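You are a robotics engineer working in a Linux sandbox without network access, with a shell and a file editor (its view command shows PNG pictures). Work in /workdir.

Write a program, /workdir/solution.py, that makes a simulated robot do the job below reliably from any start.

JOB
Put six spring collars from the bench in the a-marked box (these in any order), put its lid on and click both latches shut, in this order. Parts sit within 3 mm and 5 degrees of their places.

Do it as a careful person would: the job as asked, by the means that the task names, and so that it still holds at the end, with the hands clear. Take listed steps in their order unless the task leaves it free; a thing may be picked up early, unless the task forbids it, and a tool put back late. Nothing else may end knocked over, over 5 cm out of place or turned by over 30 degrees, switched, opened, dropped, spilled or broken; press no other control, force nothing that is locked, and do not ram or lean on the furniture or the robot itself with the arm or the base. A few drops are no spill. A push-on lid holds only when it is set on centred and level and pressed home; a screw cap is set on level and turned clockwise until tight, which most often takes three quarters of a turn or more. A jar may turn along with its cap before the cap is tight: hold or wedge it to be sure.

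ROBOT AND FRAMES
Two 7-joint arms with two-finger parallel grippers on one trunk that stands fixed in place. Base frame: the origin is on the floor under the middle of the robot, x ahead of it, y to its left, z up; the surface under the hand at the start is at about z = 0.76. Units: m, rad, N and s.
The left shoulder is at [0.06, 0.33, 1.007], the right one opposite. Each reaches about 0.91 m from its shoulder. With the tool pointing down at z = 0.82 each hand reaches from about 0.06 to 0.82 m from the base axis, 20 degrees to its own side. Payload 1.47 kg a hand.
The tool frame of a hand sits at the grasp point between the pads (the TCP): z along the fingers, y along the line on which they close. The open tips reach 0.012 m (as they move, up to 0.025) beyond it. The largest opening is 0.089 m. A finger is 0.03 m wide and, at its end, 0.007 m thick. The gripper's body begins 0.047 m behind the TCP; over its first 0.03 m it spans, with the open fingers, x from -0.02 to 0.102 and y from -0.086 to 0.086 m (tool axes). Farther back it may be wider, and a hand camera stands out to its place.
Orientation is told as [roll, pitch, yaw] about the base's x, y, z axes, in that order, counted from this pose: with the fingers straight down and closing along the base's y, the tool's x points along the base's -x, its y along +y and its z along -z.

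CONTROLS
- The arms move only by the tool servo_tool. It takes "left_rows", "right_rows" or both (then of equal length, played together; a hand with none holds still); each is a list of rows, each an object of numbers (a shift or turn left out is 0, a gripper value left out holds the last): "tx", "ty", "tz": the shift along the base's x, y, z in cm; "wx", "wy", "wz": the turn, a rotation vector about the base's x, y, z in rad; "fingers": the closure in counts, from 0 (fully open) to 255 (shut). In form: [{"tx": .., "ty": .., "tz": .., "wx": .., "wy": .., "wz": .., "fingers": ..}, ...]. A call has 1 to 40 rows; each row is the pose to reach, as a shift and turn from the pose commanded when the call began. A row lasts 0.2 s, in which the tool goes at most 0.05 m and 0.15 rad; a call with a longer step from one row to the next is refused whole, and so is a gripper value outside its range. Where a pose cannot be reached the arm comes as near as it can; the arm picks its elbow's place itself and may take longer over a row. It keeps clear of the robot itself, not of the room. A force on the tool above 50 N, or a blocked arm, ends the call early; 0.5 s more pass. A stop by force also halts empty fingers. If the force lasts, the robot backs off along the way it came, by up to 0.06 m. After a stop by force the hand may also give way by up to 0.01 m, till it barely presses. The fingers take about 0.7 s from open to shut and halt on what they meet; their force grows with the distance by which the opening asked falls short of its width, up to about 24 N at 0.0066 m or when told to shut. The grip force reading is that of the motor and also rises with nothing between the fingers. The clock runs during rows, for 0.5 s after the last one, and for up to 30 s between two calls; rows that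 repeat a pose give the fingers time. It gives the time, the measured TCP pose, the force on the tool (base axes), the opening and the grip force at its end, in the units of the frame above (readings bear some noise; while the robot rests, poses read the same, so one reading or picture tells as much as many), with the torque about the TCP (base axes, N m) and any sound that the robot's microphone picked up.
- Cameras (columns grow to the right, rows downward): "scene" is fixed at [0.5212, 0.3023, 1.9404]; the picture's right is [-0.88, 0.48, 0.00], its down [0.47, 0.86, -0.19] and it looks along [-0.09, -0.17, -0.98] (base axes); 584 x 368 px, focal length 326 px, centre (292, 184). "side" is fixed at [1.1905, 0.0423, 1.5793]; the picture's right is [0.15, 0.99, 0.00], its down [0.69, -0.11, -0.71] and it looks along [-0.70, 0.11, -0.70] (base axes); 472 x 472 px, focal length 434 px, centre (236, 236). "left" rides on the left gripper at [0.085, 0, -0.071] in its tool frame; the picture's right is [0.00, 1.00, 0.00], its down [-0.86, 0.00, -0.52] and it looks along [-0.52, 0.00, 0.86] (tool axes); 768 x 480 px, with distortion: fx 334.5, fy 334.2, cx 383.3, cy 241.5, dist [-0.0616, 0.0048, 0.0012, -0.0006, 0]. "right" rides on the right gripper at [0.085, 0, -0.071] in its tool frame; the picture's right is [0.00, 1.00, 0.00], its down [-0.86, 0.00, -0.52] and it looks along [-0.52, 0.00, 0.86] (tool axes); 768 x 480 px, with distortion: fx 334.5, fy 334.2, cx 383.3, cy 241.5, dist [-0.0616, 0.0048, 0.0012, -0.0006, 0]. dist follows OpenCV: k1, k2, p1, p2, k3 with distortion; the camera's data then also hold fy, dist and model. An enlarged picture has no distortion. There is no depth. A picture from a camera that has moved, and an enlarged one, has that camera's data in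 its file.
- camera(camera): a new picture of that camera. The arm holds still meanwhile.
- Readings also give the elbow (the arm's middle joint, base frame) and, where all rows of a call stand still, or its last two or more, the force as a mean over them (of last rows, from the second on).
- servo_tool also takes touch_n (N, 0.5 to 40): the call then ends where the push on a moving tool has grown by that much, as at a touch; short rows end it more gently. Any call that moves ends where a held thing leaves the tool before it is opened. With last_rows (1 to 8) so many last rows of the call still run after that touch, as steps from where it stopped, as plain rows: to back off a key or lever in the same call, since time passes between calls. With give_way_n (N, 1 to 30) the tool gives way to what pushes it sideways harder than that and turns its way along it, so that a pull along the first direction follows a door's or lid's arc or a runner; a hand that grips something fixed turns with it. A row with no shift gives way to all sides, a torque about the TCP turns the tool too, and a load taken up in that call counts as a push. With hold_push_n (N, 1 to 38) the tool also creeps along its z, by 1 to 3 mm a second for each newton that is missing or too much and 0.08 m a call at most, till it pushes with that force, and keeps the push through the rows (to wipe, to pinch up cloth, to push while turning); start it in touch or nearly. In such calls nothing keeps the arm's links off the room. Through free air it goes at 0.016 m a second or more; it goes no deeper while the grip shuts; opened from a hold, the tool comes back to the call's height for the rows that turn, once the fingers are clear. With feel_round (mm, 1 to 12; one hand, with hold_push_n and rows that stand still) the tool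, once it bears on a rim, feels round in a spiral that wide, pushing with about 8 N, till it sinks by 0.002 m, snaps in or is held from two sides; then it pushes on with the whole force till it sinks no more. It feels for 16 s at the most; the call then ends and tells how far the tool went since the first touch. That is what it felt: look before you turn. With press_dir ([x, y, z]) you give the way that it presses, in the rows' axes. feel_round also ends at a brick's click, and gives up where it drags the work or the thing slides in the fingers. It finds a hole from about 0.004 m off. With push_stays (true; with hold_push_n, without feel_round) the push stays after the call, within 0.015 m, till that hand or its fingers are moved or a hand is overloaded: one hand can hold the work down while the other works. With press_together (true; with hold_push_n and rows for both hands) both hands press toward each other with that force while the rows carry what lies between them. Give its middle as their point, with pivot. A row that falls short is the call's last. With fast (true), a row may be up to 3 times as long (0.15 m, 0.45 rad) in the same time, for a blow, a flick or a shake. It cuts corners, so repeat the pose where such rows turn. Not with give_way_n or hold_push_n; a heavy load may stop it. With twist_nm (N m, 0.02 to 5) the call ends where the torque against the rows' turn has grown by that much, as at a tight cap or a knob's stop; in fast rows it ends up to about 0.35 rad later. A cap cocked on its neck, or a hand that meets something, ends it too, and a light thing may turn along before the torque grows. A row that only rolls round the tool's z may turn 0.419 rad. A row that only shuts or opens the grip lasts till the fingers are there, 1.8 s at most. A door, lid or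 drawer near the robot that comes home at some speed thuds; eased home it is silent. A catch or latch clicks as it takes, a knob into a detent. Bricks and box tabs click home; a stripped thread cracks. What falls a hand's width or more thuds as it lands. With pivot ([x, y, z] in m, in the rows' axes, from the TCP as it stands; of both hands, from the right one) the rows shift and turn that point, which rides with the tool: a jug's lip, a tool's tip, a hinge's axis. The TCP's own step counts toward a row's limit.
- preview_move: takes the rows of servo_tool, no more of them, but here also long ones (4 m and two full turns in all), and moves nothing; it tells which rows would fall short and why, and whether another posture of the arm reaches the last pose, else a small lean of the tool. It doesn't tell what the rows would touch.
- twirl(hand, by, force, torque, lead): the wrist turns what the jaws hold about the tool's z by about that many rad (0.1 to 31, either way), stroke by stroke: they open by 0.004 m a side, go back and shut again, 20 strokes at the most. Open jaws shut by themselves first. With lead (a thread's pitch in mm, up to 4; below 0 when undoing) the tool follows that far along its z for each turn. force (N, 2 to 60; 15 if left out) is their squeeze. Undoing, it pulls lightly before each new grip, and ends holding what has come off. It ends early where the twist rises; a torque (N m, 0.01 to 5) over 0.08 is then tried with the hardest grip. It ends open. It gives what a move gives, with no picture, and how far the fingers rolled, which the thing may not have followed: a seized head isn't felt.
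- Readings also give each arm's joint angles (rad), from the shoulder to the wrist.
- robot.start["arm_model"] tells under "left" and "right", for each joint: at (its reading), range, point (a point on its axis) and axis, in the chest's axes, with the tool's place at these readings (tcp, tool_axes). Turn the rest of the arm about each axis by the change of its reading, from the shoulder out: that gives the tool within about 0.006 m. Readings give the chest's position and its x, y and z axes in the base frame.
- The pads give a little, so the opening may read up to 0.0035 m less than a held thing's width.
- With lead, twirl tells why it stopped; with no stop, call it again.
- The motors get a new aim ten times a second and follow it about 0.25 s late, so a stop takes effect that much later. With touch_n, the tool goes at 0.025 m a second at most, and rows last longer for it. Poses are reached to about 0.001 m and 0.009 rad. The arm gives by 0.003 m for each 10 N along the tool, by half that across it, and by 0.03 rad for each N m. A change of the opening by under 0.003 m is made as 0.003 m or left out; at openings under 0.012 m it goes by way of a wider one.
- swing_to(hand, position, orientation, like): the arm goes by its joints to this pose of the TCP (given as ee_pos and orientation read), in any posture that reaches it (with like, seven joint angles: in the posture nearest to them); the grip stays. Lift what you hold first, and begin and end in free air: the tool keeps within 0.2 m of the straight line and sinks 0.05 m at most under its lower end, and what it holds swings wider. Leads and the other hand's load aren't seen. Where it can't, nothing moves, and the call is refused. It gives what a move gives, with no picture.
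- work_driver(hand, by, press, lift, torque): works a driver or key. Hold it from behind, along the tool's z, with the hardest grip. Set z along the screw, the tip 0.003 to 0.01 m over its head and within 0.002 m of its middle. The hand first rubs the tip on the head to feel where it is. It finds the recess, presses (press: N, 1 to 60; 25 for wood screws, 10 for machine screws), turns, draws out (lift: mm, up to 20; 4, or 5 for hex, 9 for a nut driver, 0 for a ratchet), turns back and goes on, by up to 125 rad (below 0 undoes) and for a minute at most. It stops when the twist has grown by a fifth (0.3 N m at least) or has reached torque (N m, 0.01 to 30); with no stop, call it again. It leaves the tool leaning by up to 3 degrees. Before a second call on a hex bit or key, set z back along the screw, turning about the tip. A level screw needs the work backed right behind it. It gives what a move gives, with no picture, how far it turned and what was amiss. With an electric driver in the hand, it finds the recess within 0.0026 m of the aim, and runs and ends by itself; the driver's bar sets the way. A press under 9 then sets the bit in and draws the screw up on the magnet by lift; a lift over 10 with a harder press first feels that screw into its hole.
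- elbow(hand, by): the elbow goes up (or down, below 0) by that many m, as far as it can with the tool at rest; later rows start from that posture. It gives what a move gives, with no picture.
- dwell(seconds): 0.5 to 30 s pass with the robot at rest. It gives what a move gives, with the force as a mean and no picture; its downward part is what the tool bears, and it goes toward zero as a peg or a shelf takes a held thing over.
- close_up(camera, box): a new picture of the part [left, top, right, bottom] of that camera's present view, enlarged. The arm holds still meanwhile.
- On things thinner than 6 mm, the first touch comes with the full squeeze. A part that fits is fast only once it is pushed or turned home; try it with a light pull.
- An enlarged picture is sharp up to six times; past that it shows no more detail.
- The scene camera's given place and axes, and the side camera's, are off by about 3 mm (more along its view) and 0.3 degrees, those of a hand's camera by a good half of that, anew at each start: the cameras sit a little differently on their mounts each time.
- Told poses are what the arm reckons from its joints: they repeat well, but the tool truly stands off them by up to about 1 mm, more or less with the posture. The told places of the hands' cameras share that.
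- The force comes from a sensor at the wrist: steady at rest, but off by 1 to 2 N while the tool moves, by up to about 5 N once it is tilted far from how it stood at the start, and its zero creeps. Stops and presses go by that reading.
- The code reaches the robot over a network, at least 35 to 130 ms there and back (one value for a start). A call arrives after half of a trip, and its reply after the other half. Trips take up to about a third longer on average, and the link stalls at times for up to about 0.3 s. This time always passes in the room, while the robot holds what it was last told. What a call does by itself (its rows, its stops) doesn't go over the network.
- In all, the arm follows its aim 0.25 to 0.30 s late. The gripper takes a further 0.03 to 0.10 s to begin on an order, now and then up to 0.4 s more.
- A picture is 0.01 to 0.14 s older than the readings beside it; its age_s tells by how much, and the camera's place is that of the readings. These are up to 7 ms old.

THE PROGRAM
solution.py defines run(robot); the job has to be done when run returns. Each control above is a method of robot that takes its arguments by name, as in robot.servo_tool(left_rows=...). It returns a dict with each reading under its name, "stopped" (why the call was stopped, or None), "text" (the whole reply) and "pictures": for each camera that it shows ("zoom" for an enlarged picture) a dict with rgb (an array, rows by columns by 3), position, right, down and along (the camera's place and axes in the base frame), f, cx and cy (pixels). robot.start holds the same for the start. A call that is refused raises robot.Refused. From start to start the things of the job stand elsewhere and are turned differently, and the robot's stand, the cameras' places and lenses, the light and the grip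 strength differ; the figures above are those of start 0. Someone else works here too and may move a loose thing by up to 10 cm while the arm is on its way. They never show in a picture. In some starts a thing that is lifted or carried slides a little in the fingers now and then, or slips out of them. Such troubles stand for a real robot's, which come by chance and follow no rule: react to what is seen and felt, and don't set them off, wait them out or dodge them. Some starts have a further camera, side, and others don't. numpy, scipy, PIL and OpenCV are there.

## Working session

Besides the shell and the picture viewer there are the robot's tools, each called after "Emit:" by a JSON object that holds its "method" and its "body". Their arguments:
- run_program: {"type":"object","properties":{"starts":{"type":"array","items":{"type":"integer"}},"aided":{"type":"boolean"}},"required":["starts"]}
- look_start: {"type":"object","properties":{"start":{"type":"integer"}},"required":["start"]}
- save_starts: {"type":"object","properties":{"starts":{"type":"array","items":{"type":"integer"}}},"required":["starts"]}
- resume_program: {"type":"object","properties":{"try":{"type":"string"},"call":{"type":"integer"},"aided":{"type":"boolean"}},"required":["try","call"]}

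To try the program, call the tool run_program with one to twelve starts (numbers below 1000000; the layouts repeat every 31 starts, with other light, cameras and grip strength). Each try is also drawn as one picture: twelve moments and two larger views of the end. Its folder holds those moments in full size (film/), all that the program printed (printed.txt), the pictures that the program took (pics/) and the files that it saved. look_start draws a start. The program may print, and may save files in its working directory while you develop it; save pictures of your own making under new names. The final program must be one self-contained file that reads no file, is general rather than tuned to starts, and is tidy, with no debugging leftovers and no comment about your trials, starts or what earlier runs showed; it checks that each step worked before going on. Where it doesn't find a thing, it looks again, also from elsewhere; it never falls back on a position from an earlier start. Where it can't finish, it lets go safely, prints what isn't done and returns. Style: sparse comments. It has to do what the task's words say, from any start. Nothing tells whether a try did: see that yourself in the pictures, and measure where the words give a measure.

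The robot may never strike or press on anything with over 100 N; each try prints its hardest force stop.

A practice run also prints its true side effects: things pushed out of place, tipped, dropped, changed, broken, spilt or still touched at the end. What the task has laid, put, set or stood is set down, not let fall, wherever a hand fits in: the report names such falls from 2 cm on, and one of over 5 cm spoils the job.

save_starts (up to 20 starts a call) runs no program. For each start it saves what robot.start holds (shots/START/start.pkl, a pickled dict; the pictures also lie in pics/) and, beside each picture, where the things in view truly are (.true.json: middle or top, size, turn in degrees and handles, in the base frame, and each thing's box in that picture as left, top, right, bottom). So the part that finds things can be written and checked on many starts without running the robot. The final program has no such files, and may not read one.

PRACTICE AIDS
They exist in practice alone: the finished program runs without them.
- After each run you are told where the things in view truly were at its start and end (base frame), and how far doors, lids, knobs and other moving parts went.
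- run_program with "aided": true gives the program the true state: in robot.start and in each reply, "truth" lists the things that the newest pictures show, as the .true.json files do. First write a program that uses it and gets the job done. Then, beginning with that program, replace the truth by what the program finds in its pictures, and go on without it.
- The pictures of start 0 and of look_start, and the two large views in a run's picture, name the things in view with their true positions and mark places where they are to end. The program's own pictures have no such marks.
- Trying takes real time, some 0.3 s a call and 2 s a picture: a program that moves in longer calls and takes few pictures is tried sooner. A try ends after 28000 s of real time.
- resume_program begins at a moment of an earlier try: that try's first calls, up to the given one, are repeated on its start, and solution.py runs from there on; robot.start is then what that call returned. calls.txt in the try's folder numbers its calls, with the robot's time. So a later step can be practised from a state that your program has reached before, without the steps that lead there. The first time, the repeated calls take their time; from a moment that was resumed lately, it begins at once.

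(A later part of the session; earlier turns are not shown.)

Emit:
{"method": "run_program", "body": {"starts": [155,156,160,162,164,166,167,168,170,173,174,176]}}

```text
start 155: the program ran to its end; ended at 469 s after 293 calls; force stops 0; side effects: none; picture: runs/054_start155/film.png
truly, at the start (base frame, m): spring collar middle [0.412, -0.054, 0.771], turned -7.0 degrees; A-marked box top [0.504, 0.268, 0.763], turned -149.0 degrees; spring collar middle [0.557, -0.04, 0.771], turned 0.0 degrees; spring collar middle [0.41, 0.04, 0.771], turned 0.0 degrees; spring collar middle [0.613, -0.191, 0.771], turned -7.0 degrees; spring collar middle [0.69, 0.028, 0.771], turned -92.0 degrees; spring collar middle [0.441, -0.172, 0.771], turned -12.0 degrees; A-marked box middle [0.504, 0.268, 0.848], turned -149.0 degrees; A-marked box lid middle [0.511, 0.579, 0.768], turned -166.0 degrees; A-marked box rear latch middle [0.384, 0.195, 0.911], turned to 165.0 degrees (shut 0.0, open 165.0); grey latch tongue middle [0.376, 0.19, 0.904], turned to 0.0 degrees (shut 0.0, open 20.0); collar grip middle [0.391, -0.066, 0.775], turned to -0.0 degrees (shut 0.0, open 40.0); collar grip middle [0.419, -0.181, 0.775], turned to -0.0 degrees (shut 0.0, open 40.0); collar grip middle [0.39, 0.026, 0.775], turned to -0.0 degrees (shut 0.0, open 40.0); collar grip middle [0.538, -0.054, 0.775], turned to -0.0 degrees (shut 0.0, open 40.0); collar grip middle [0.592, -0.202, 0.775], turned to -0.0 degrees (shut 0.0, open 40.0)
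truly, at the end (base frame, m): A-marked box middle [0.499, 0.265, 0.848], turned -150.0 degrees; A-marked box lid middle [0.5, 0.266, 0.938], turned -150.0 degrees; grey strap end middle [0.465, 0.246, 0.943], turned to 0.0 degrees (shut 0.0, open 33.0); A-marked box lid handle middle [0.5, 0.266, 0.942], slid to -0.0 (shut 0.0, open 0.022); grey strap end middle [0.535, 0.286, 0.94], turned to 0.0 degrees (shut 0.0, open 33.0); grey latch tongue middle [0.381, 0.197, 0.944], turned to -0.4 degrees (shut 0.0, open 20.0); A-marked box rear latch middle [0.376, 0.195, 0.933], turned to 11.0 degrees (shut 0.0, open 165.0)
truly, parts that move: A-marked box rear latch turns from 0 (shut) to 165 (open) degrees: 165 at the start, 10.5 to 165 on the way, 11 at the end; grey latch tongue turns from 0 (shut) to 20 (open) degrees: 0 at the start, -1.3 to 0 on the way, -0.4 at the end; collar grip turns from 0 (shut) to 40 (open) degrees: -0 at the start, -0 to -0 on the way, -0 at the end; collar grip turns from 0 (shut) to 40 (open) degrees: -0 at the start, -0 to -0 on the way, -0 at the end; collar grip turns from 0 (shut) to 40 (open) degrees: -0 at the start, -0 to -0 on the way, -0 at the end; collar grip turns from 0 (shut) to 40 (open) degrees: -0 at the start, -0 to -0 on the way, -0 at the end; collar grip turns from 0 (shut) to 40 (open) degrees: -0 at the start, -0 to -0 on the way, -0 at the end; grey latch tongue turns from 0 (shut) to 20 (open) degrees: 0 at the start, 0 to 0 on the way, 0 at the end
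the fingers did not find the groove in the lid; trying again
the fingers did not find the groove in the lid; trying again
the fingers did not find the groove in the lid; trying again
the fingers did not find the groove in the lid; trying again
Not done: 2 of the latches did not click shut.

start 156: the program ran to its end; ended at 444 s after 249 calls; force stops 0; side effects: none; picture: runs/054_start156/film.png
truly, at the start (base frame, m): spring collar middle [0.671, -0.371, 0.771], turned -9.0 degrees; A-marked box top [0.594, 0.086, 0.763], turned -30.0 degrees; spring collar middle [0.469, -0.267, 0.771], turned -8.0 degrees; spring collar middle [0.618, -0.26, 0.771], turned -1.0 degrees; spring collar middle [0.753, -0.169, 0.771], turned -87.0 degrees; spring collar middle [0.451, -0.158, 0.771], turned 6.0 degrees; spring collar middle [0.489, -0.397, 0.771], turned -24.0 degrees; A-marked box middle [0.594, 0.086, 0.848], turned -30.0 degrees; A-marked box lid middle [0.573, 0.411, 0.768], turned 4.0 degrees; A-marked box front latch middle [0.473, 0.156, 0.911], turned to 165.0 degrees (shut 0.0, open 165.0); grey latch tongue middle [0.464, 0.161, 0.904], turned to 0.0 degrees (shut 0.0, open 20.0); collar grip middle [0.433, -0.173, 0.775], turned to -0.0 degrees (shut 0.0, open 40.0); collar grip middle [0.448, -0.278, 0.775], turned to -0.0 degrees (shut 0.0, open 40.0); collar grip middle [0.466, -0.402, 0.775], turned to -0.0 degrees (shut 0.0, open 40.0); collar grip middle [0.598, -0.273, 0.775], turned to -0.0 degrees (shut 0.0, open 40.0); collar grip middle [0.65, -0.382, 0.775], turned to -0.0 degrees (shut 0.0, open 40.0)
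truly, at the end (base frame, m): spring collar middle [0.558, 0.099, 0.774], turned -28.0 degrees; spring collar middle [0.564, 0.094, 0.795], turned -28.0 degrees; spring collar middle [0.558, 0.098, 0.815], turned -28.0 degrees; spring collar middle [0.634, 0.076, 0.815], turned 151.0 degrees; A-marked box middle [0.596, 0.085, 0.848], turned -29.0 degrees; A-marked box lid middle [0.596, 0.086, 0.933], turned -29.0 degrees; red gym shorts middle [0.502, 0.666, 0.79], its own corners (two of the hem, then the upper outer ends) [[0.458, 0.553, 0.785], [0.431, 0.668, 0.761], [0.578, 0.702, 0.762], [0.478, 0.532, 0.767]], the middle of its top edge [0.625, 0.631, 0.776], 19% lying open
truly, parts that move: A-marked box front latch turns from 0 (shut) to 165 (open) degrees: 165 at the start, -0 to 165 on the way, -0 at the end; grey latch tongue turns from 0 (shut) to 20 (open) degrees: 0 at the start, 0 to 1.9 on the way, -0 at the end; collar grip turns from 0 (shut) to 40 (open) degrees: -0 at the start, -0 to -0 on the way, -0 at the end; collar grip turns from 0 (shut) to 40 (open) degrees: -0 at the start, -0 to -0 on the way, -0 at the end; collar grip turns from 0 (shut) to 40 (open) degrees: -0 at the start, -0 to -0 on the way, -0 at the end; collar grip turns from 0 (shut) to 40 (open) degrees: -0 at the start, -0 to -0 on the way, -0 at the end; collar grip turns from 0 (shut) to 40 (open) degrees: -0 at the start, -0 to -0 on the way, -0 at the end; A-marked box rear latch turns from 0 (shut) to 165 (open) degrees: 165 at the start, -0 to 165 on the way, -0 at the end
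Done.

start 160: the program ran to its end; ended at 588 s after 342 calls; force stops 0; side effects: none; picture: runs/054_start160/film.png
truly, at the start (base frame, m): spring collar middle [0.858, -0.045, 0.771], turned -69.0 degrees; spring collar middle [0.545, -0.227, 0.771], turned 14.0 degrees; spring collar middle [0.761, -0.227, 0.771], turned -15.0 degrees; spring collar middle [0.558, -0.106, 0.771], turned -13.0 degrees; spring collar middle [0.572, -0.005, 0.771], turned 4.0 degrees; spring collar middle [0.715, -0.111, 0.771], turned -4.0 degrees; A-marked box middle [0.7, 0.24, 0.848], turned 109.0 degrees; A-marked box lid middle [0.657, 0.565, 0.768], turned 4.0 degrees; collar grip middle [0.536, -0.115, 0.775], turned to -0.0 degrees (shut 0.0, open 40.0); collar grip middle [0.554, -0.02, 0.775], turned to -0.0 degrees (shut 0.0, open 40.0); collar grip middle [0.53, -0.246, 0.775], turned to -0.0 degrees (shut 0.0, open 40.0); A-marked box front latch middle [0.745, 0.107, 0.911], turned to 165.0 degrees (shut 0.0, open 165.0); grey latch tongue middle [0.748, 0.097, 0.904], turned to 0.0 degrees (shut 0.0, open 20.0)
truly, at the end (base frame, m): A-marked box middle [0.702, 0.24, 0.848], turned 109.0 degrees; A-marked box lid middle [0.703, 0.24, 0.933], turned -71.0 degrees
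truly, parts that move: collar grip turns from 0 (shut) to 40 (open) degrees: -0 at the start, -0 to -0 on the way, -0 at the end; collar grip turns from 0 (shut) to 40 (open) degrees: -0 at the start, -0 to -0 on the way, -0 at the end; collar grip turns from 0 (shut) to 40 (open) degrees: -0 at the start, -0 to 0.6 on the way, 0.6 at the end; A-marked box front latch turns from 0 (shut) to 165 (open) degrees: 165 at the start, -0 to 165 on the way, -0 at the end; grey latch tongue turns from 0 (shut) to 20 (open) degrees: 0 at the start, 0 to 0.1 on the way, -0 at the end; grey strap end turns from 0 (shut) to 33 (open) degrees: -0 at the start, -0 to -0 on the way, -0 at the end; A-marked box lid handle slides from 0 (shut) to 22 (open) mm: -0 at the start, -0 to 8.5 on the way, -0 at the end; grey strap end turns from 0 (shut) to 33 (open) degrees: -0 at the start, -0 to -0 on the way, -0 at the end
the lid slipped from the fingers; trying again
the lid slipped from the fingers; trying again
Done.

start 162: the program ran to its end; ended at 432 s after 249 calls; force stops 0; side effects: none; picture: runs/054_start162/film.png
truly, at the start (base frame, m): spring collar middle [0.58, -0.235, 0.771], turned -7.0 degrees; A-marked box top [0.49, 0.227, 0.763], turned 55.0 degrees; spring collar middle [0.664, -0.04, 0.771], turned -109.0 degrees; spring collar middle [0.377, -0.1, 0.771], turned -2.0 degrees; spring collar middle [0.52, -0.1, 0.771], turned 0.0 degrees; spring collar middle [0.389, -0.234, 0.771], turned 25.0 degrees; spring collar middle [0.36, -0.01, 0.771], turned 0.0 degrees; A-marked box middle [0.49, 0.227, 0.848], turned 55.0 degrees; A-marked box lid middle [0.441, 0.54, 0.768], turned -9.0 degrees; A-marked box front latch middle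 [0.41, 0.111, 0.911], turned to 165.0 degrees (shut 0.0, open 165.0); grey latch tongue middle [0.404, 0.103, 0.904], turned to 0.0 degrees (shut 0.0, open 20.0); A-marked box rear latch middle [0.57, 0.342, 0.911], turned to 165.0 degrees (shut 0.0, open 165.0); collar grip middle [0.357, -0.114, 0.775], turned to -0.0 degrees (shut 0.0, open 40.0); grey latch tongue middle [0.576, 0.35, 0.904], turned to 0.0 degrees (shut 0.0, open 20.0); collar grip middle [0.34, -0.024, 0.775], turned to -0.0 degrees (shut 0.0, open 40.0); collar grip middle [0.5, -0.114, 0.775], turned to -0.0 degrees (shut 0.0, open 40.0)
truly, at the end (base frame, m): A-marked box middle [0.49, 0.227, 0.848], turned 56.0 degrees; A-marked box lid middle [0.491, 0.226, 0.933], turned 56.0 degrees; grey latch tongue middle [0.564, 0.335, 0.943], turned to -0.0 degrees (shut 0.0, open 20.0); A-marked box rear latch middle [0.568, 0.342, 0.933], turned to -0.0 degrees (shut 0.0, open 165.0); grey strap end middle [0.514, 0.26, 0.937], turned to 0.0 degrees (shut 0.0, open 33.0); A-marked box lid handle middle [0.491, 0.226, 0.937], slid to -0.0 (shut 0.0, open 0.022)
truly, parts that move: A-marked box front latch turns from 0 (shut) to 165 (open) degrees: 165 at the start, -0 to 165 on the way, -0 at the end; grey latch tongue turns from 0 (shut) to 20 (open) degrees: 0 at the start, 0 to 0 on the way, 0 at the end; A-marked box rear latch turns from 0 (shut) to 165 (open) degrees: 165 at the start, -0 to 165 on the way, -0 at the end; collar grip turns from 0 (shut) to 40 (open) degrees: -0 at the start, -0 to -0 on the way, -0 at the end; grey latch tongue turns from 0 (shut) to 20 (open) degrees: 0 at the start, 0 to 0 on the way, 0 at the end; collar grip turns from 0 (shut) to 40 (open) degrees: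 -0 at the start, -0 to -0 on the way, -0 at the end; collar grip turns from 0 (shut) to 40 (open) degrees: -0 at the start, -0 to -0 on the way, -0 at the end; collar grip turns from 0 (shut) to 40 (open) degrees: -0 at the start, -0 to -0 on the way, -0 at the end
Done.

start 164: the program ran to its end; ended at 470 s after 277 calls; force stops 0; side effects: none; picture: runs/054_start164/film.png
truly, at the start (base frame, m): spring collar middle [0.41, -0.11, 0.771], turned 0.0 degrees; A-marked box top [0.484, 0.135, 0.763], turned 67.0 degrees; spring collar middle [0.705, -0.34, 0.771], turned -19.0 degrees; spring collar middle [0.711, -0.132, 0.771], turned -94.0 degrees; spring collar middle [0.568, -0.17, 0.771], turned 9.0 degrees; spring collar middle [0.463, -0.337, 0.771], turned -11.0 degrees; spring collar middle [0.41, -0.204, 0.771], turned -12.0 degrees; A-marked box middle [0.484, 0.135, 0.848], turned 67.0 degrees; A-marked box lid middle [0.515, 0.443, 0.768], turned -9.0 degrees; A-marked box front latch middle [0.429, 0.006, 0.911], turned to 165.0 degrees (shut 0.0, open 165.0); grey latch tongue middle [0.425, -0.003, 0.904], turned to 0.0 degrees (shut 0.0, open 20.0); A-marked box rear latch middle [0.538, 0.265, 0.911], turned to 165.0 degrees (shut 0.0, open 165.0); collar grip middle [0.388, -0.214, 0.775], turned to -0.0 degrees (shut 0.0, open 40.0); grey latch tongue middle [0.542, 0.274, 0.904], turned to 0.0 degrees (shut 0.0, open 20.0); collar grip middle [0.442, -0.347, 0.775], turned to -0.0 degrees (shut 0.0, open 40.0); collar grip middle [0.39, -0.124, 0.775], turned to -0.0 degrees (shut 0.0, open 40.0)
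truly, at the end (base frame, m): spring collar middle [0.477, 0.092, 0.774], turned 69.0 degrees; A-marked box top [0.484, 0.135, 0.763], turned 67.0 degrees; spring collar middle [0.489, 0.179, 0.774], turned -111.0 degrees; spring collar middle [0.478, 0.089, 0.795], turned 68.0 degrees; spring collar middle [0.49, 0.178, 0.795], turned -112.0 degrees; spring collar middle [0.475, 0.091, 0.815], turned 70.0 degrees; spring collar middle [0.487, 0.175, 0.816], turned -112.0 degrees; A-marked box middle [0.484, 0.135, 0.848], turned 67.0 degrees; A-marked box lid middle [0.485, 0.134, 0.933], turned 67.0 degrees; red gym shorts middle [0.452, 0.716, 0.79], its own corners (two of the hem, then the upper outer ends) [[0.409, 0.603, 0.785], [0.381, 0.718, 0.761], [0.528, 0.752, 0.762], [0.429, 0.582, 0.766]], the middle of its top edge [0.575, 0.682, 0.776], 19% lying open; grey latch tongue middle [0.535, 0.255, 0.943], turned to -0.0 degrees (shut 0.0, open 20.0); A-marked box rear latch middle [0.538, 0.262, 0.933], turned to -0.0 degrees (shut 0.0, open 165.0)
truly, parts that move: A-marked box front latch turns from 0 (shut) to 165 (open) degrees: 165 at the start, -0 to 165 on the way, -0 at the end; grey latch tongue turns from 0 (shut) to 20 (open) degrees: 0 at the start, 0 to 0 on the way, 0 at the end; A-marked box rear latch turns from 0 (shut) to 165 (open) degrees: 165 at the start, -0 to 165 on the way, -0 at the end; collar grip turns from 0 (shut) to 40 (open) degrees: -0 at the start, -0 to -0 on the way, -0 at the end; grey latch tongue turns from 0 (shut) to 20 (open) degrees: 0 at the start, 0 to 0.2 on the way, 0 at the end; collar grip turns from 0 (shut) to 40 (open) degrees: -0 at the start, -0 to -0 on the way, -0 at the end; collar grip turns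 from 0 (shut) to 40 (open) degrees: -0 at the start, -0 to -0 on the way, -0 at the end; collar grip turns from 0 (shut) to 40 (open) degrees: -0 at the start, -0 to -0 on the way, -0 at the end
the lid slipped from the fingers; trying again
the lid has to be laid flat and in easy reach first; trying again
the lid slipped from the fingers; trying again
Done.

start 166: the program ran to its end; ended at 501 s after 278 calls; force stops 0; side effects: none; picture: runs/054_start166/film.png
truly, at the start (base frame, m): spring collar middle [0.641, -0.213, 0.771], turned -2.0 degrees; A-marked box top [0.525, 0.23, 0.763], turned 107.0 degrees; spring collar middle [0.403, 0.0, 0.771], turned 9.0 degrees; spring collar middle [0.714, -0.053, 0.771], turned -105.0 degrees; spring collar middle [0.571, -0.06, 0.771], turned -3.0 degrees; spring collar middle [0.41, -0.126, 0.771], turned -8.0 degrees; spring collar middle [0.428, -0.244, 0.771], turned 0.0 degrees; A-marked box middle [0.525, 0.23, 0.848], turned 107.0 degrees; A-marked box lid middle [0.493, 0.568, 0.768], turned 179.0 degrees; A-marked box front latch middle [0.567, 0.096, 0.911], turned to 165.0 degrees (shut 0.0, open 165.0); collar grip middle [0.389, -0.137, 0.775], turned to -0.0 degrees (shut 0.0, open 40.0); grey latch tongue middle [0.57, 0.087, 0.904], turned to 0.0 degrees (shut 0.0, open 20.0); collar grip middle [0.386, -0.017, 0.775], turned to -0.0 degrees (shut 0.0, open 40.0); A-marked box rear latch middle [0.483, 0.364, 0.911], turned to 165.0 degrees (shut 0.0, open 165.0); grey latch tongue middle [0.48, 0.374, 0.904], turned to 0.0 degrees (shut 0.0, open 20.0); collar grip middle [0.408, -0.258, 0.775], turned to -0.0 degrees (shut 0.0, open 40.0)
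truly, at the end (base frame, m): spring collar middle [0.505, 0.268, 0.815], turned -70.0 degrees; A-marked box middle [0.526, 0.229, 0.848], turned 107.0 degrees; A-marked box lid middle [0.527, 0.23, 0.933], turned 107.0 degrees; grey latch tongue middle [0.489, 0.355, 0.943], turned to -0.0 degrees (shut 0.0, open 20.0); A-marked box rear latch middle [0.487, 0.362, 0.933], turned to -0.0 degrees (shut 0.0, open 165.0); grey strap end middle [0.516, 0.268, 0.937], turned to 0.0 degrees (shut 0.0, open 33.0)
truly, parts that move: A-marked box front latch turns from 0 (shut) to 165 (open) degrees: 165 at the start, -0 to 165 on the way, -0 at the end; collar grip turns from 0 (shut) to 40 (open) degrees: -0 at the start, -0 to -0 on the way, -0 at the end; grey latch tongue turns from 0 (shut) to 20 (open) degrees: 0 at the start, 0 to 0 on the way, 0 at the end; collar grip turns from 0 (shut) to 40 (open) degrees: -0 at the start, -0 to -0 on the way, -0 at the end; A-marked box rear latch turns from 0 (shut) to 165 (open) degrees: 165 at the start, -0 to 165 on the way, -0 at the end; grey latch tongue turns from 0 (shut) to 20 (open) degrees: 0 at the start, 0 to 0 on the way, 0 at the end; collar grip turns from 0 (shut) to 40 (open) degrees: -0 at the start, -0 to -0 on the way, -0 at the end; collar grip turns from 0 (shut) to 40 (open) degrees: -0 at the start, -0 to -0 on the way, -0 at the end
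the lid slipped from the fingers; trying again
Done.

start 167: the program ran to its end; ended at 397 s after 222 calls; force stops 0; side effects: none; picture: runs/054_start167/film.png
truly, at the start (base frame, m): spring collar middle [0.707, -0.146, 0.771], turned -85.0 degrees; A-marked box top [0.556, 0.118, 0.763], turned -50.0 degrees; spring collar middle [0.566, -0.175, 0.771], turned 6.0 degrees; spring collar middle [0.619, -0.35, 0.771], turned -16.0 degrees; spring collar middle [0.414, -0.321, 0.771], turned 10.0 degrees; spring collar middle [0.41, -0.11, 0.771], turned 0.0 degrees; spring collar middle [0.41, -0.204, 0.771], turned -12.0 degrees; A-marked box middle [0.556, 0.118, 0.848], turned -50.0 degrees; A-marked box lid middle [0.585, 0.424, 0.768], turned 180.0 degrees; A-marked box front latch middle [0.466, 0.226, 0.911], turned to 165.0 degrees (shut 0.0, open 165.0); grey latch tongue middle [0.459, 0.233, 0.904], turned to 0.0 degrees (shut 0.0, open 20.0); collar grip middle [0.388, -0.214, 0.775], turned to -0.0 degrees (shut 0.0, open 40.0); collar grip middle [0.39, -0.124, 0.775], turned to -0.0 degrees (shut 0.0, open 40.0); A-marked box rear latch middle [0.646, 0.01, 0.911], turned to 165.0 degrees (shut 0.0, open 165.0); grey latch tongue middle [0.653, 0.003, 0.904], turned to 0.0 degrees (shut 0.0, open 20.0); collar grip middle [0.397, -0.338, 0.775], turned to -0.0 degrees (shut 0.0, open 40.0)
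truly, at the end (base frame, m): spring collar middle [0.594, 0.091, 0.774], turned 133.0 degrees; A-marked box top [0.558, 0.119, 0.763], turned -49.0 degrees; spring collar middle [0.517, 0.145, 0.774], turned -48.0 degrees; spring collar middle [0.593, 0.096, 0.795], turned 131.0 degrees; spring collar middle [0.518, 0.142, 0.795], turned -47.0 degrees; spring collar middle [0.595, 0.103, 0.816], turned 129.0 degrees; spring collar middle [0.517, 0.143, 0.815], turned -50.0 degrees; A-marked box middle [0.558, 0.119, 0.848], turned -49.0 degrees; A-marked box lid middle [0.559, 0.12, 0.933], turned 131.0 degrees; red gym shorts middle [0.452, 0.716, 0.79], its own corners (two of the hem, then the upper outer ends) [[0.408, 0.603, 0.785], [0.381, 0.718, 0.761], [0.528, 0.752, 0.762], [0.428, 0.582, 0.767]], the middle of its top edge [0.575, 0.681, 0.776], 19% lying open; A-marked box front latch middle [0.467, 0.224, 0.933], turned to -0.0 degrees (shut 0.0, open 165.0); grey latch tongue middle [0.472, 0.218, 0.943], turned to -0.0 degrees (shut 0.0, open 20.0)
truly, parts that move: A-marked box front latch turns from 0 (shut) to 165 (open) degrees: 165 at the start, -0 to 165 on the way, -0 at the end; grey latch tongue turns from 0 (shut) to 20 (open) degrees: 0 at the start, 0 to 0 on the way, 0 at the end; collar grip turns from 0 (shut) to 40 (open) degrees: -0 at the start, -0 to -0 on the way, -0 at the end; collar grip turns from 0 (shut) to 40 (open) degrees: -0 at the start, -0 to -0 on the way, -0 at the end; A-marked box rear latch turns from 0 (shut) to 165 (open) degrees: 165 at the start, -0 to 165 on the way, -0 at the end; grey latch tongue turns from 0 (shut) to 20 (open) degrees: 0 at the start, 0 to 0 on the way, 0 at the end; collar grip turns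 from 0 (shut) to 40 (open) degrees: -0 at the start, -0 to -0 on the way, -0 at the end; A-marked box lid handle slides from 0 (shut) to 22 (open) mm: -0 at the start, -0 to 8.5 on the way, -0 at the end
Done.

start 168: the program ran to its end; ended at 445 s after 257 calls; force stops 0; side effects: none; picture: runs/054_start168/film.png
truly, at the start (base frame, m): spring collar middle [0.504, -0.368, 0.771], turned 4.0 degrees; A-marked box top [0.595, 0.048, 0.763], turned -87.0 degrees; spring collar middle [0.781, -0.395, 0.771], turned 1.0 degrees; spring collar middle [0.653, -0.269, 0.771], turned -3.0 degrees; spring collar middle [0.823, -0.15, 0.771], turned -62.0 degrees; spring collar middle [0.49, -0.256, 0.771], turned -6.0 degrees; spring collar middle [0.532, -0.159, 0.771], turned 0.0 degrees; A-marked box middle [0.595, 0.048, 0.848], turned -87.0 degrees; A-marked box lid middle [0.592, 0.36, 0.768], turned 2.0 degrees; grey latch tongue middle [0.587, 0.198, 0.904], turned to 0.0 degrees (shut 0.0, open 20.0); A-marked box rear latch middle [0.603, -0.093, 0.911], turned to 165.0 degrees (shut 0.0, open 165.0); grey latch tongue middle [0.603, -0.103, 0.904], turned to 0.0 degrees (shut 0.0, open 20.0); collar grip middle [0.469, -0.268, 0.775], turned to -0.0 degrees (shut 0.0, open 40.0); collar grip middle [0.512, -0.173, 0.775], turned to -0.0 degrees (shut 0.0, open 40.0); collar grip middle [0.486, -0.383, 0.775], turned to -0.0 degrees (shut 0.0, open 40.0); grey strap end middle [0.551, 0.359, 0.771], turned to -0.0 degrees (shut 0.0, open 33.0)
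truly, at the end (base frame, m): spring collar middle [0.606, 0.014, 0.795], turned 91.0 degrees; spring collar middle [0.582, 0.088, 0.795], turned -90.0 degrees; spring collar middle [0.604, 0.009, 0.815], turned 95.0 degrees; spring collar middle [0.589, 0.094, 0.815], turned -85.0 degrees; A-marked box middle [0.598, 0.048, 0.848], turned -86.0 degrees; A-marked box lid middle [0.599, 0.048, 0.933], turned -86.0 degrees
truly, parts that move: grey latch tongue turns from 0 (shut) to 20 (open) degrees: 0 at the start, 0 to 0 on the way, 0 at the end; A-marked box rear latch turns from 0 (shut) to 165 (open) degrees: 165 at the start, -0 to 165 on the way, -0 at the end; grey latch tongue turns from 0 (shut) to 20 (open) degrees: 0 at the start, 0 to 0 on the way, 0 at the end; collar grip turns from 0 (shut) to 40 (open) degrees: -0 at the start, -0 to -0 on the way, -0 at the end; collar grip turns from 0 (shut) to 40 (open) degrees: -0 at the start, -0 to -0 on the way, -0 at the end; collar grip turns from 0 (shut) to 40 (open) degrees: -0 at the start, -0 to -0 on the way, -0 at the end; grey strap end turns from 0 (shut) to 33 (open) degrees: -0 at the start, -0 to -0 on the way, 0 at the end; collar grip turns from 0 (shut) to 40 (open) degrees: -0 at the start, -0 to -0 on the way, -0 at the end
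Done.

start 170: the program ran to its end; ended at 472 s after 261 calls; force stops 0; side effects: none; picture: runs/054_start170/film.png
truly, at the start (base frame, m): spring collar middle [0.443, -0.286, 0.771], turned 25.0 degrees; A-marked box top [0.531, 0.208, 0.763], turned 163.0 degrees; spring collar middle [0.41, -0.06, 0.771], turned 0.0 degrees; spring collar middle [0.726, -0.091, 0.771], turned -78.0 degrees; spring collar middle [0.57, -0.15, 0.771], turned 0.0 degrees; spring collar middle [0.678, -0.276, 0.771], turned -14.0 degrees; spring collar middle [0.41, -0.154, 0.771], turned -12.0 degrees; A-marked box middle [0.531, 0.208, 0.848], turned 163.0 degrees; A-marked box lid middle [0.516, 0.517, 0.768], turned 3.0 degrees; A-marked box rear latch middle [0.396, 0.249, 0.911], turned to 165.0 degrees (shut 0.0, open 165.0); grey latch tongue middle [0.387, 0.252, 0.904], turned to 0.0 degrees (shut 0.0, open 20.0); A-marked box front latch middle [0.665, 0.167, 0.911], turned to 165.0 degrees (shut 0.0, open 165.0); grey latch tongue middle [0.675, 0.165, 0.904], turned to 0.0 degrees (shut 0.0, open 20.0); collar grip middle [0.388, -0.164, 0.775], turned to -0.0 degrees (shut 0.0, open 40.0); collar grip middle [0.39, -0.074, 0.775], turned to -0.0 degrees (shut 0.0, open 40.0); collar grip middle [0.55, -0.164, 0.775], turned to -0.0 degrees (shut 0.0, open 40.0)
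truly, at the end (base frame, m): spring collar middle [0.576, 0.206, 0.815], turned 165.0 degrees; spring collar middle [0.485, 0.211, 0.815], turned -15.0 degrees; A-marked box middle [0.532, 0.208, 0.848], turned 163.0 degrees; A-marked box lid middle [0.532, 0.208, 0.933], turned -17.0 degrees; grey latch tongue middle [0.406, 0.246, 0.943], turned to -0.0 degrees (shut 0.0, open 20.0); A-marked box rear latch middle [0.399, 0.248, 0.933], turned to -0.0 degrees (shut 0.0, open 165.0); red gym shorts middle [0.452, 0.766, 0.79], its own corners (two of the hem, then the upper outer ends) [[0.408, 0.653, 0.785], [0.381, 0.768, 0.761], [0.528, 0.802, 0.762], [0.428, 0.632, 0.767]], the middle of its top edge [0.575, 0.731, 0.776], 19% lying open; grey strap end middle [0.493, 0.22, 0.937], turned to 0.0 degrees (shut 0.0, open 33.0)
truly, parts that move: A-marked box rear latch turns from 0 (shut) to 165 (open) degrees: 165 at the start, -0 to 165 on the way, -0 at the end; grey latch tongue turns from 0 (shut) to 20 (open) degrees: 0 at the start, 0 to 0 on the way, 0 at the end; A-marked box front latch turns from 0 (shut) to 165 (open) degrees: 165 at the start, -0 to 165 on the way, -0 at the end; grey latch tongue turns from 0 (shut) to 20 (open) degrees: 0 at the start, 0 to 0 on the way, 0 at the end; collar grip turns from 0 (shut) to 40 (open) degrees: -0 at the start, -0 to -0 on the way, -0 at the end; collar grip turns from 0 (shut) to 40 (open) degrees: -0 at the start, -0 to -0 on the way, -0 at the end; collar grip turns from 0 (shut) to 40 (open) degrees: -0 at the start, -0 to -0 on the way, -0 at the end; collar grip turns from 0 (shut) to 40 (open) degrees: -0 at the start, -0 to -0 on the way, -0 at the end
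Done.

start 173: the program ran to its end; ended at 437 s after 244 calls; force stops 0; side effects: none; picture: runs/054_start173/film.png
truly, at the start (base frame, m): spring collar middle [0.755, -0.065, 0.771], turned -80.0 degrees; A-marked box top [0.656, 0.261, 0.763], turned -58.0 degrees; spring collar middle [0.702, -0.228, 0.771], turned -14.0 degrees; spring collar middle [0.434, -0.248, 0.771], turned -5.0 degrees; spring collar middle [0.616, -0.112, 0.771], turned -5.0 degrees; spring collar middle [0.445, -0.008, 0.771], turned 14.0 degrees; spring collar middle [0.438, -0.123, 0.771], turned -5.0 degrees; A-marked box middle [0.656, 0.261, 0.848], turned -58.0 degrees; A-marked box lid middle [0.505, 0.55, 0.768], turned 0.0 degrees; collar grip middle [0.418, -0.136, 0.775], turned to -0.0 degrees (shut 0.0, open 40.0); collar grip middle [0.43, -0.026, 0.775], turned to -0.0 degrees (shut 0.0, open 40.0); collar grip middle [0.413, -0.26, 0.775], turned to -0.0 degrees (shut 0.0, open 40.0); A-marked box front latch middle [0.582, 0.38, 0.911], turned to 165.0 degrees (shut 0.0, open 165.0); grey latch tongue middle [0.577, 0.388, 0.904], turned to 0.0 degrees (shut 0.0, open 20.0); collar grip middle [0.595, -0.124, 0.775], turned to -0.0 degrees (shut 0.0, open 40.0)
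truly, at the end (base frame, m): A-marked box middle [0.655, 0.262, 0.848], turned -59.0 degrees; A-marked box lid middle [0.656, 0.262, 0.933], turned -59.0 degrees; A-marked box front latch middle [0.583, 0.38, 0.933], turned to -0.0 degrees (shut 0.0, open 165.0); grey latch tongue middle [0.587, 0.374, 0.943], turned to -0.0 degrees (shut 0.0, open 20.0)
truly, parts that move: collar grip turns from 0 (shut) to 40 (open) degrees: -0 at the start, -0 to -0 on the way, -0 at the end; collar grip turns from 0 (shut) to 40 (open) degrees: -0 at the start, -0 to -0 on the way, -0 at the end; collar grip turns from 0 (shut) to 40 (open) degrees: -0 at the start, -0 to -0 on the way, -0 at the end; A-marked box front latch turns from 0 (shut) to 165 (open) degrees: 165 at the start, -0 to 165 on the way, -0 at the end; grey latch tongue turns from 0 (shut) to 20 (open) degrees: 0 at the start, 0 to 1.2 on the way, -0 at the end; collar grip turns from 0 (shut) to 40 (open) degrees: -0 at the start, -0 to -0 on the way, -0 at the end; collar grip turns from 0 (shut) to 40 (open) degrees: -0 at the start, -0 to -0 on the way, -0 at the end; grey latch tongue turns from 0 (shut) to 20 (open) degrees: 0 at the start, 0 to 0 on the way, 0 at the end
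Done.

start 174: the program ran to its end; ended at 483 s after 277 calls; force stops 0; side effects: none; picture: runs/054_start174/film.png
truly, at the start (base frame, m): spring collar middle [0.709, -0.008, 0.771], turned -76.0 degrees; A-marked box top [0.534, 0.289, 0.763], turned 145.0 degrees; spring collar middle [0.472, -0.184, 0.771], turned 4.0 degrees; spring collar middle [0.563, 0.04, 0.771], turned -20.0 degrees; spring collar middle [0.399, 0.044, 0.771], turned 3.0 degrees; spring collar middle [0.401, -0.055, 0.771], turned -9.0 degrees; spring collar middle [0.692, -0.17, 0.771], turned 12.0 degrees; A-marked box middle [0.534, 0.289, 0.848], turned 145.0 degrees; A-marked box lid middle [0.477, 0.585, 0.768], turned -4.0 degrees; A-marked box rear latch middle [0.418, 0.369, 0.911], turned to 165.0 degrees (shut 0.0, open 165.0); grey latch tongue middle [0.41, 0.374, 0.904], turned to 0.0 degrees (shut 0.0, open 20.0); collar grip middle [0.379, -0.066, 0.775], turned to -0.0 degrees (shut 0.0, open 40.0); collar grip middle [0.38, 0.029, 0.775], turned to -0.0 degrees (shut 0.0, open 40.0); collar grip middle [0.454, -0.2, 0.775], turned to -0.0 degrees (shut 0.0, open 40.0); collar grip middle [0.54, 0.033, 0.775], turned to -0.0 degrees (shut 0.0, open 40.0); A-marked box front latch middle [0.65, 0.209, 0.911], turned to 165.0 degrees (shut 0.0, open 165.0)
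truly, at the end (base frame, m): A-marked box top [0.537, 0.288, 0.763], turned 145.0 degrees; spring collar middle [0.495, 0.301, 0.774], turned -32.0 degrees; spring collar middle [0.578, 0.27, 0.795], turned 150.0 degrees; spring collar middle [0.495, 0.3, 0.795], turned -37.0 degrees; spring collar middle [0.577, 0.271, 0.815], turned 147.0 degrees; spring collar middle [0.494, 0.304, 0.815], turned -34.0 degrees; A-marked box middle [0.537, 0.288, 0.848], turned 145.0 degrees; A-marked box lid middle [0.537, 0.288, 0.933], turned -35.0 degrees; grey latch tongue middle [0.429, 0.363, 0.943], turned to -0.0 degrees (shut 0.0, open 20.0); A-marked box rear latch middle [0.423, 0.367, 0.933], turned to -0.0 degrees (shut 0.0, open 165.0); grey strap end middle [0.504, 0.311, 0.937], turned to 0.0 degrees (shut 0.0, open 33.0); A-marked box lid handle middle [0.537, 0.288, 0.937], slid to -0.0 (shut 0.0, open 0.022)
truly, parts that move: A-marked box rear latch turns from 0 (shut) to 165 (open) degrees: 165 at the start, -0 to 165 on the way, -0 at the end; grey latch tongue turns from 0 (shut) to 20 (open) degrees: 0 at the start, 0 to 1.5 on the way, -0 at the end; collar grip turns from 0 (shut) to 40 (open) degrees: -0 at the start, -0 to -0 on the way, -0 at the end; collar grip turns from 0 (shut) to 40 (open) degrees: -0 at the start, -0 to -0 on the way, -0 at the end; collar grip turns from 0 (shut) to 40 (open) degrees: -0 at the start, -0 to -0 on the way, -0 at the end; collar grip turns from 0 (shut) to 40 (open) degrees: -0 at the start, -0 to -0 on the way, -0 at the end; A-marked box front latch turns from 0 (shut) to 165 (open) degrees: 165 at the start, -0 to 165 on the way, -0 at the end; grey latch tongue turns from 0 (shut) to 20 (open) degrees: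 0 at the start, 0 to 0 on the way, 0 at the end
the lid slipped from the fingers; trying again
Done.

start 176: the program ran to its end; ended at 1108 s after 874 calls; force stops 0; side effects: none; picture: runs/054_start176/film.png
truly, at the start (base frame, m): spring collar middle [0.358, -0.157, 0.771], turned 5.0 degrees; A-marked box top [0.494, 0.109, 0.763], turned -153.0 degrees; spring collar middle [0.659, -0.21, 0.771], turned -104.0 degrees; spring collar middle [0.351, -0.386, 0.771], turned -11.0 degrees; spring collar middle [0.372, -0.267, 0.771], turned -6.0 degrees; spring collar middle [0.522, -0.229, 0.771], turned -1.0 degrees; spring collar middle [0.595, -0.371, 0.771], turned -15.0 degrees; A-marked box middle [0.494, 0.109, 0.848], turned -153.0 degrees; A-marked box lid middle [0.492, 0.418, 0.768], turned 178.0 degrees; A-marked box rear latch middle [0.369, 0.045, 0.911], turned to 165.0 degrees (shut 0.0, open 165.0); grey latch tongue middle [0.36, 0.04, 0.904], turned to 0.0 degrees (shut 0.0, open 20.0); collar grip middle [0.351, -0.278, 0.775], turned to -0.0 degrees (shut 0.0, open 40.0); A-marked box front latch middle [0.619, 0.173, 0.911], turned to 165.0 degrees (shut 0.0, open 165.0); collar grip middle [0.34, -0.172, 0.775], turned to -0.0 degrees (shut 0.0, open 40.0); grey latch tongue middle [0.628, 0.177, 0.904], turned to 0.0 degrees (shut 0.0, open 20.0); collar grip middle [0.502, -0.242, 0.775], turned to -0.0 degrees (shut 0.0, open 40.0)
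truly, at the end (base frame, m): spring collar middle [0.458, 0.072, 0.774], turned 31.0 degrees; spring collar middle [0.461, 0.074, 0.795], turned 26.0 degrees; spring collar middle [0.461, 0.079, 0.815], turned 29.0 degrees; spring collar middle [0.526, 0.137, 0.815], turned -155.0 degrees; A-marked box middle [0.495, 0.109, 0.848], turned -152.0 degrees; A-marked box lid middle [0.495, 0.108, 0.933], turned -152.0 degrees; red gym shorts middle [0.402, 0.666, 0.79], its own corners (two of the hem, then the upper outer ends) [[0.358, 0.554, 0.785], [0.331, 0.668, 0.761], [0.478, 0.702, 0.762], [0.378, 0.532, 0.767]], the middle of its top edge [0.525, 0.631, 0.776], 19% lying open
truly, parts that move: A-marked box rear latch turns from 0 (shut) to 165 (open) degrees: 165 at the start, -0 to 165 on the way, -0 at the end; grey latch tongue turns from 0 (shut) to 20 (open) degrees: 0 at the start, 0 to 0 on the way, 0 at the end; collar grip turns from 0 (shut) to 40 (open) degrees: -0 at the start, -0 to -0 on the way, -0 at the end; A-marked box front latch turns from 0 (shut) to 165 (open) degrees: 165 at the start, -0 to 165 on the way, -0 at the end; collar grip turns from 0 (shut) to 40 (open) degrees: -0 at the start, -0 to -0 on the way, -0 at the end; grey latch tongue turns from 0 (shut) to 20 (open) degrees: 0 at the start, 0 to 0 on the way, 0 at the end; collar grip turns from 0 (shut) to 40 (open) degrees: -0 at the start, -0 to -0 on the way, -0 at the end; collar grip turns from 0 (shut) to 40 (open) degrees: -0 at the start, -0 to -0 on the way, -0 at the end
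the box was not found; trying again
the box was not found; trying again
the box was not found; trying again
the box was not found; trying again
the box was not found; trying again
the box was not found; trying again
the box was not found; trying again
the box was not found; trying again
the box was not found; trying again
the box was not found; trying again
the box was not found; trying again
the box was not found; trying again
Done.
```

```bash
cd /workdir; ls; ls runs | tail -20; wc -l solution.py; cat src/h_lid.py
```

```text
build.sh
dev
ed.py
mg.py
mont.py
pics
runs
shots
solution.py
src
start0
summ.py
summ2.py
046_start45
047_start13
048_start1
049_start1
050_start1
051_start28
052_start28
053_start29
054_start155
054_start156
054_start160
054_start162
054_start164
054_start166
054_start167
054_start168
054_start170
054_start173
054_start174
054_start176
1495 solution.py

    # -------- lid

    def leaning_lid(self, side, tilt):
        """About how the lid would stand against the box on that side."""
        box, out = self.room.box, unit(side)
        wall = (to_world(box, BOX.points) - box.at) @ out
        centre = box.at + (wall.max() + 0.1 * np.cos(tilt)) * out + (0.115 * np.sin(tilt) - 0.01) * UP
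        return Thing(centre, 0, 0, np.cross(UP, out) * tilt)

    def best_lid(self, arm, pic, rests):
        """The best fit near any of the rests that goes through neither box nor bench."""
        pic, fits = without_box(pic, self.box_tint(arm)), []
        for rest in rests:
            fit = self.vetted_lid(arm, pic, find_outline(pic, LID, rest, (0.1, 0.1), free=True))
            underside = lid_underside(fit)
            if fit.score > 0.6 and min(self.room.box_distance(underside).min(), underside[:, 2].min() - BENCH) > -0.025:
                fits.append(fit)
                if fit.score > 0.85:
                    break
        return best(fits) if fits else None

    def fallen_lid_guesses(self, arm):
        """Looks from above for the lid on the box or beside it, then aslant for one that stands steeply."""
        box = self.room.box
        side = bearing(self.lid_home.at - box.at)
        walls = sorted(box.yaw + deg(np.arange(0, 360, 45)), key=lambda wall: abs(wrap(wall - side)))[:4]
        rests = [Thing(box.at + 0.17 * UP, 0, 0), Thing(box.at + 0.28 * unit(side), 0, 0)]
        rests += [self.leaning_lid(wall, tilt) for wall in walls for tilt in deg([45, 25])]
        arm.move(arm.pulled_in(at_height(arm.pose, max(arm.pose.p[2], 1.08))))
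        yield self.best_lid(arm, self.look_down(arm, box.at + 0.1 * unit(side), 1.27), rests)
        rests = [self.leaning_lid(wall, tilt) for wall in walls for tilt in deg([72, 55, 38])]
        for view in (side, side - deg(40), side + deg(40)):
            with suppress(NoView):
                yield self.best_lid(arm, self.look_at(arm, LID, self.leaning_lid(view, deg(65))), rests)
        yield self.seated_lid()

    def seated_lid(self):
        return self.room.box._replace(at=self.room.box.at + (LID_SEAT - BENCH) * UP)

    def strap_grasp(self, arm, lid, goal):
        """A pinch clear of the box, with the least lean, then the least roll of the wrist here and at the goal."""
        def cost(grasp):
            poses = [strap_pose(thing, grasp) for thing in (lid, alike(goal, lid))]
            way_in = [shifted(poses[0], rise * UP) for rise in np.arange(0.02, 0.17, 0.02)]
            tight = self.room.clearance(arm, way_in, hand_body(STRAP_GAP), BENCH) < 0.01
            return tight, abs(grasp.lean), max(abs(arm.posture(pose)[1]) for pose in poses)
        grasps = [Grasp(twist, lean, 0) for twist in (0, np.pi) for lean in deg([0, 12, -12, 24, -24])]
        grasps = [grasp for grasp in grasps if arm.reaches(strap_pose(lid, grasp), 0.002 + 0.05 * abs(grasp.lean))]
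        if not grasps:
            raise Hitch('the lid is out of reach')
        return min(grasps, key=cost)

    def pick_lid(self, arm, lid, strap, home):
        """Pinches the strap in its finger wells; the first pinch centres it, so that the second goes deep."""
        back = -strap.R[:, 2]
        self.go(arm, arm.pulled_in(shifted(strap, 0.04 * back), 0.002), STRAP_GAP)
        for aside in (0, 0.002, -0.002):
            aim = shifted(strap, aside * strap.R[:, 1])
            arm.follow([shifted(aim, 0.012 * back)] * 2, STRAP_GAP)
            if not arm.touch(shifted(aim, -0.008 * back), 2, 0.0015):
                break
            for _ in range(2):
                arm.grip(STRAP_GAP)
                arm.press(10 if strap.R[2, 2] < -0.7 else 5)
                arm.grip(0)
                if not 0.0255 < arm.gap < 0.029:
                    break
            else:
                arm.load = Load('lid', in_tool(strap, lid_underside(lid, 0.01)), 0.018, home)
                return
            arm.move(shifted(arm.pose, 0.012 * back))
        raise Hitch('the fingers did not close on the strap')

    def lay_lid_flat(self, arm, lid):
        """Turns a leaning lid level with its foot just over the bench, so that it can only fall flatter."""
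        out, poses = unit(bearing(axes(lid)[:, 2])), [arm.pose]
        for share in np.linspace(0.1, 1, 10):
            R = turn(-share * lid.tilt) @ arm.pose.R
            underside = arm.load.points @ R.T
            pose = arm.pulled_in(at_height(Pose(poses[-1].p, R), BENCH + 0.008 - underside[:, 2].min()))
            for _ in range(40):
                if self.room.box_distance(pose.p + underside).min() < 0.02:
                    pose = arm.pulled_in(shifted(pose, 0.003 * out))
            poses.append(pose)
        if arm.follow(poses[1:], touch_n=8):
            arm.load = arm.load._replace(home=at_height(arm.pose, LID.top + OVER_STRAP))

    def carry_lid(self, arm, seat):
        """Straight up, round, and across without a pause: the thin strap gives little hold."""
        start, over = arm.pose, at_height(seat, 1.0)
        raised = at_height(start, over.p[2])
        if start.p[2] < RIM:
            raised = self.room.beside_box(raised, arm.load.points, 0.01)
        way = [at_height(raised, start.p[2] + 0.02), raised, raised, Pose(raised.p, seat.R), over]
        poses = [pose for a, b in zip([start] + way, way) for pose in between(a, b, 0.045)]
        arm.follow([arm.pulled_in(pose, 0.002) for pose in poses] + [over])

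    def seat_lid(self, arm, seat):
        """Presses the lid down; if it stays perched, rubs it round till it drops in."""
        if arm.touch(shifted(seat, -0.008 * UP), 3, 0.003) and arm.pose.p[2] < seat.p[2] + 0.012:
            for rub in (0, 0.003, 0.0045):
                arm.press(10, rub)
                if abs(arm.pose.p[2] - seat.p[2] + PRESSED_IN) < 0.003:
                    return
        raise Hitch('the lid did not drop into its seat')

    def put_lid_on(self):
        arm = self.left
        self.use(arm)
        lid = self.measure(arm, LID, self.lid, both_ways=True)
        self.lid, leaning = None, np.linalg.norm(lid.tilt) > deg(12)
        if self.lid_home is None or (lid.at[2] < 0.03 and not leaning):
            self.lid_home = Thing(flat(arm.pulled_in(strap_pose(lid, Grasp(0, 0, 0)), 0.02).p), lid.yaw, 1)
            self.measure_box(arm, both_ways=True)
        grasp = self.strap_grasp(arm, lid, self.lid_home if leaning else self.seated_lid())
        strap, seat, home = (strap_pose(alike(thing, lid), grasp) for thing in (lid, self.seated_lid(), self.lid_home))
        self.pick_lid(arm, lid, strap, home)
        if leaning:
            footed = lid_underside(lid)[:, 2].min() < BENCH + 0.02
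            arm.move(arm.pulled_in(shifted(arm.pose, (0.03 if footed else 0.06) * axes(lid)[:, 2]), 0.002), 0.01)
            if footed:
                self.lay_lid_flat(arm, lid)
        if leaning or grasp.lean:
            raise Hitch('the lid has to be laid flat and in easy reach first')
        along_strap = (arm.pose.p - strap.p) @ strap.R[:, 0]
        seat = shifted(seat, along_strap * seat.R[:, 0])
        self.carry_lid(arm, seat)
        self.seat_lid(arm, seat)
        arm.load = None
        arm.grip(0.033)
        self.room.box_top = LID_SEAT + LID_HEIGHT
        self.rise(arm)
        lid = self.lid = self.measure(arm, LID, self.seated_lid())
        if np.linalg.norm(flat(lid.at - self.room.box.at)) > 0.008 or not lies_seated(lid):
            raise Hitch('the lid does not lie level on the box')
        self.lid_on = True
```

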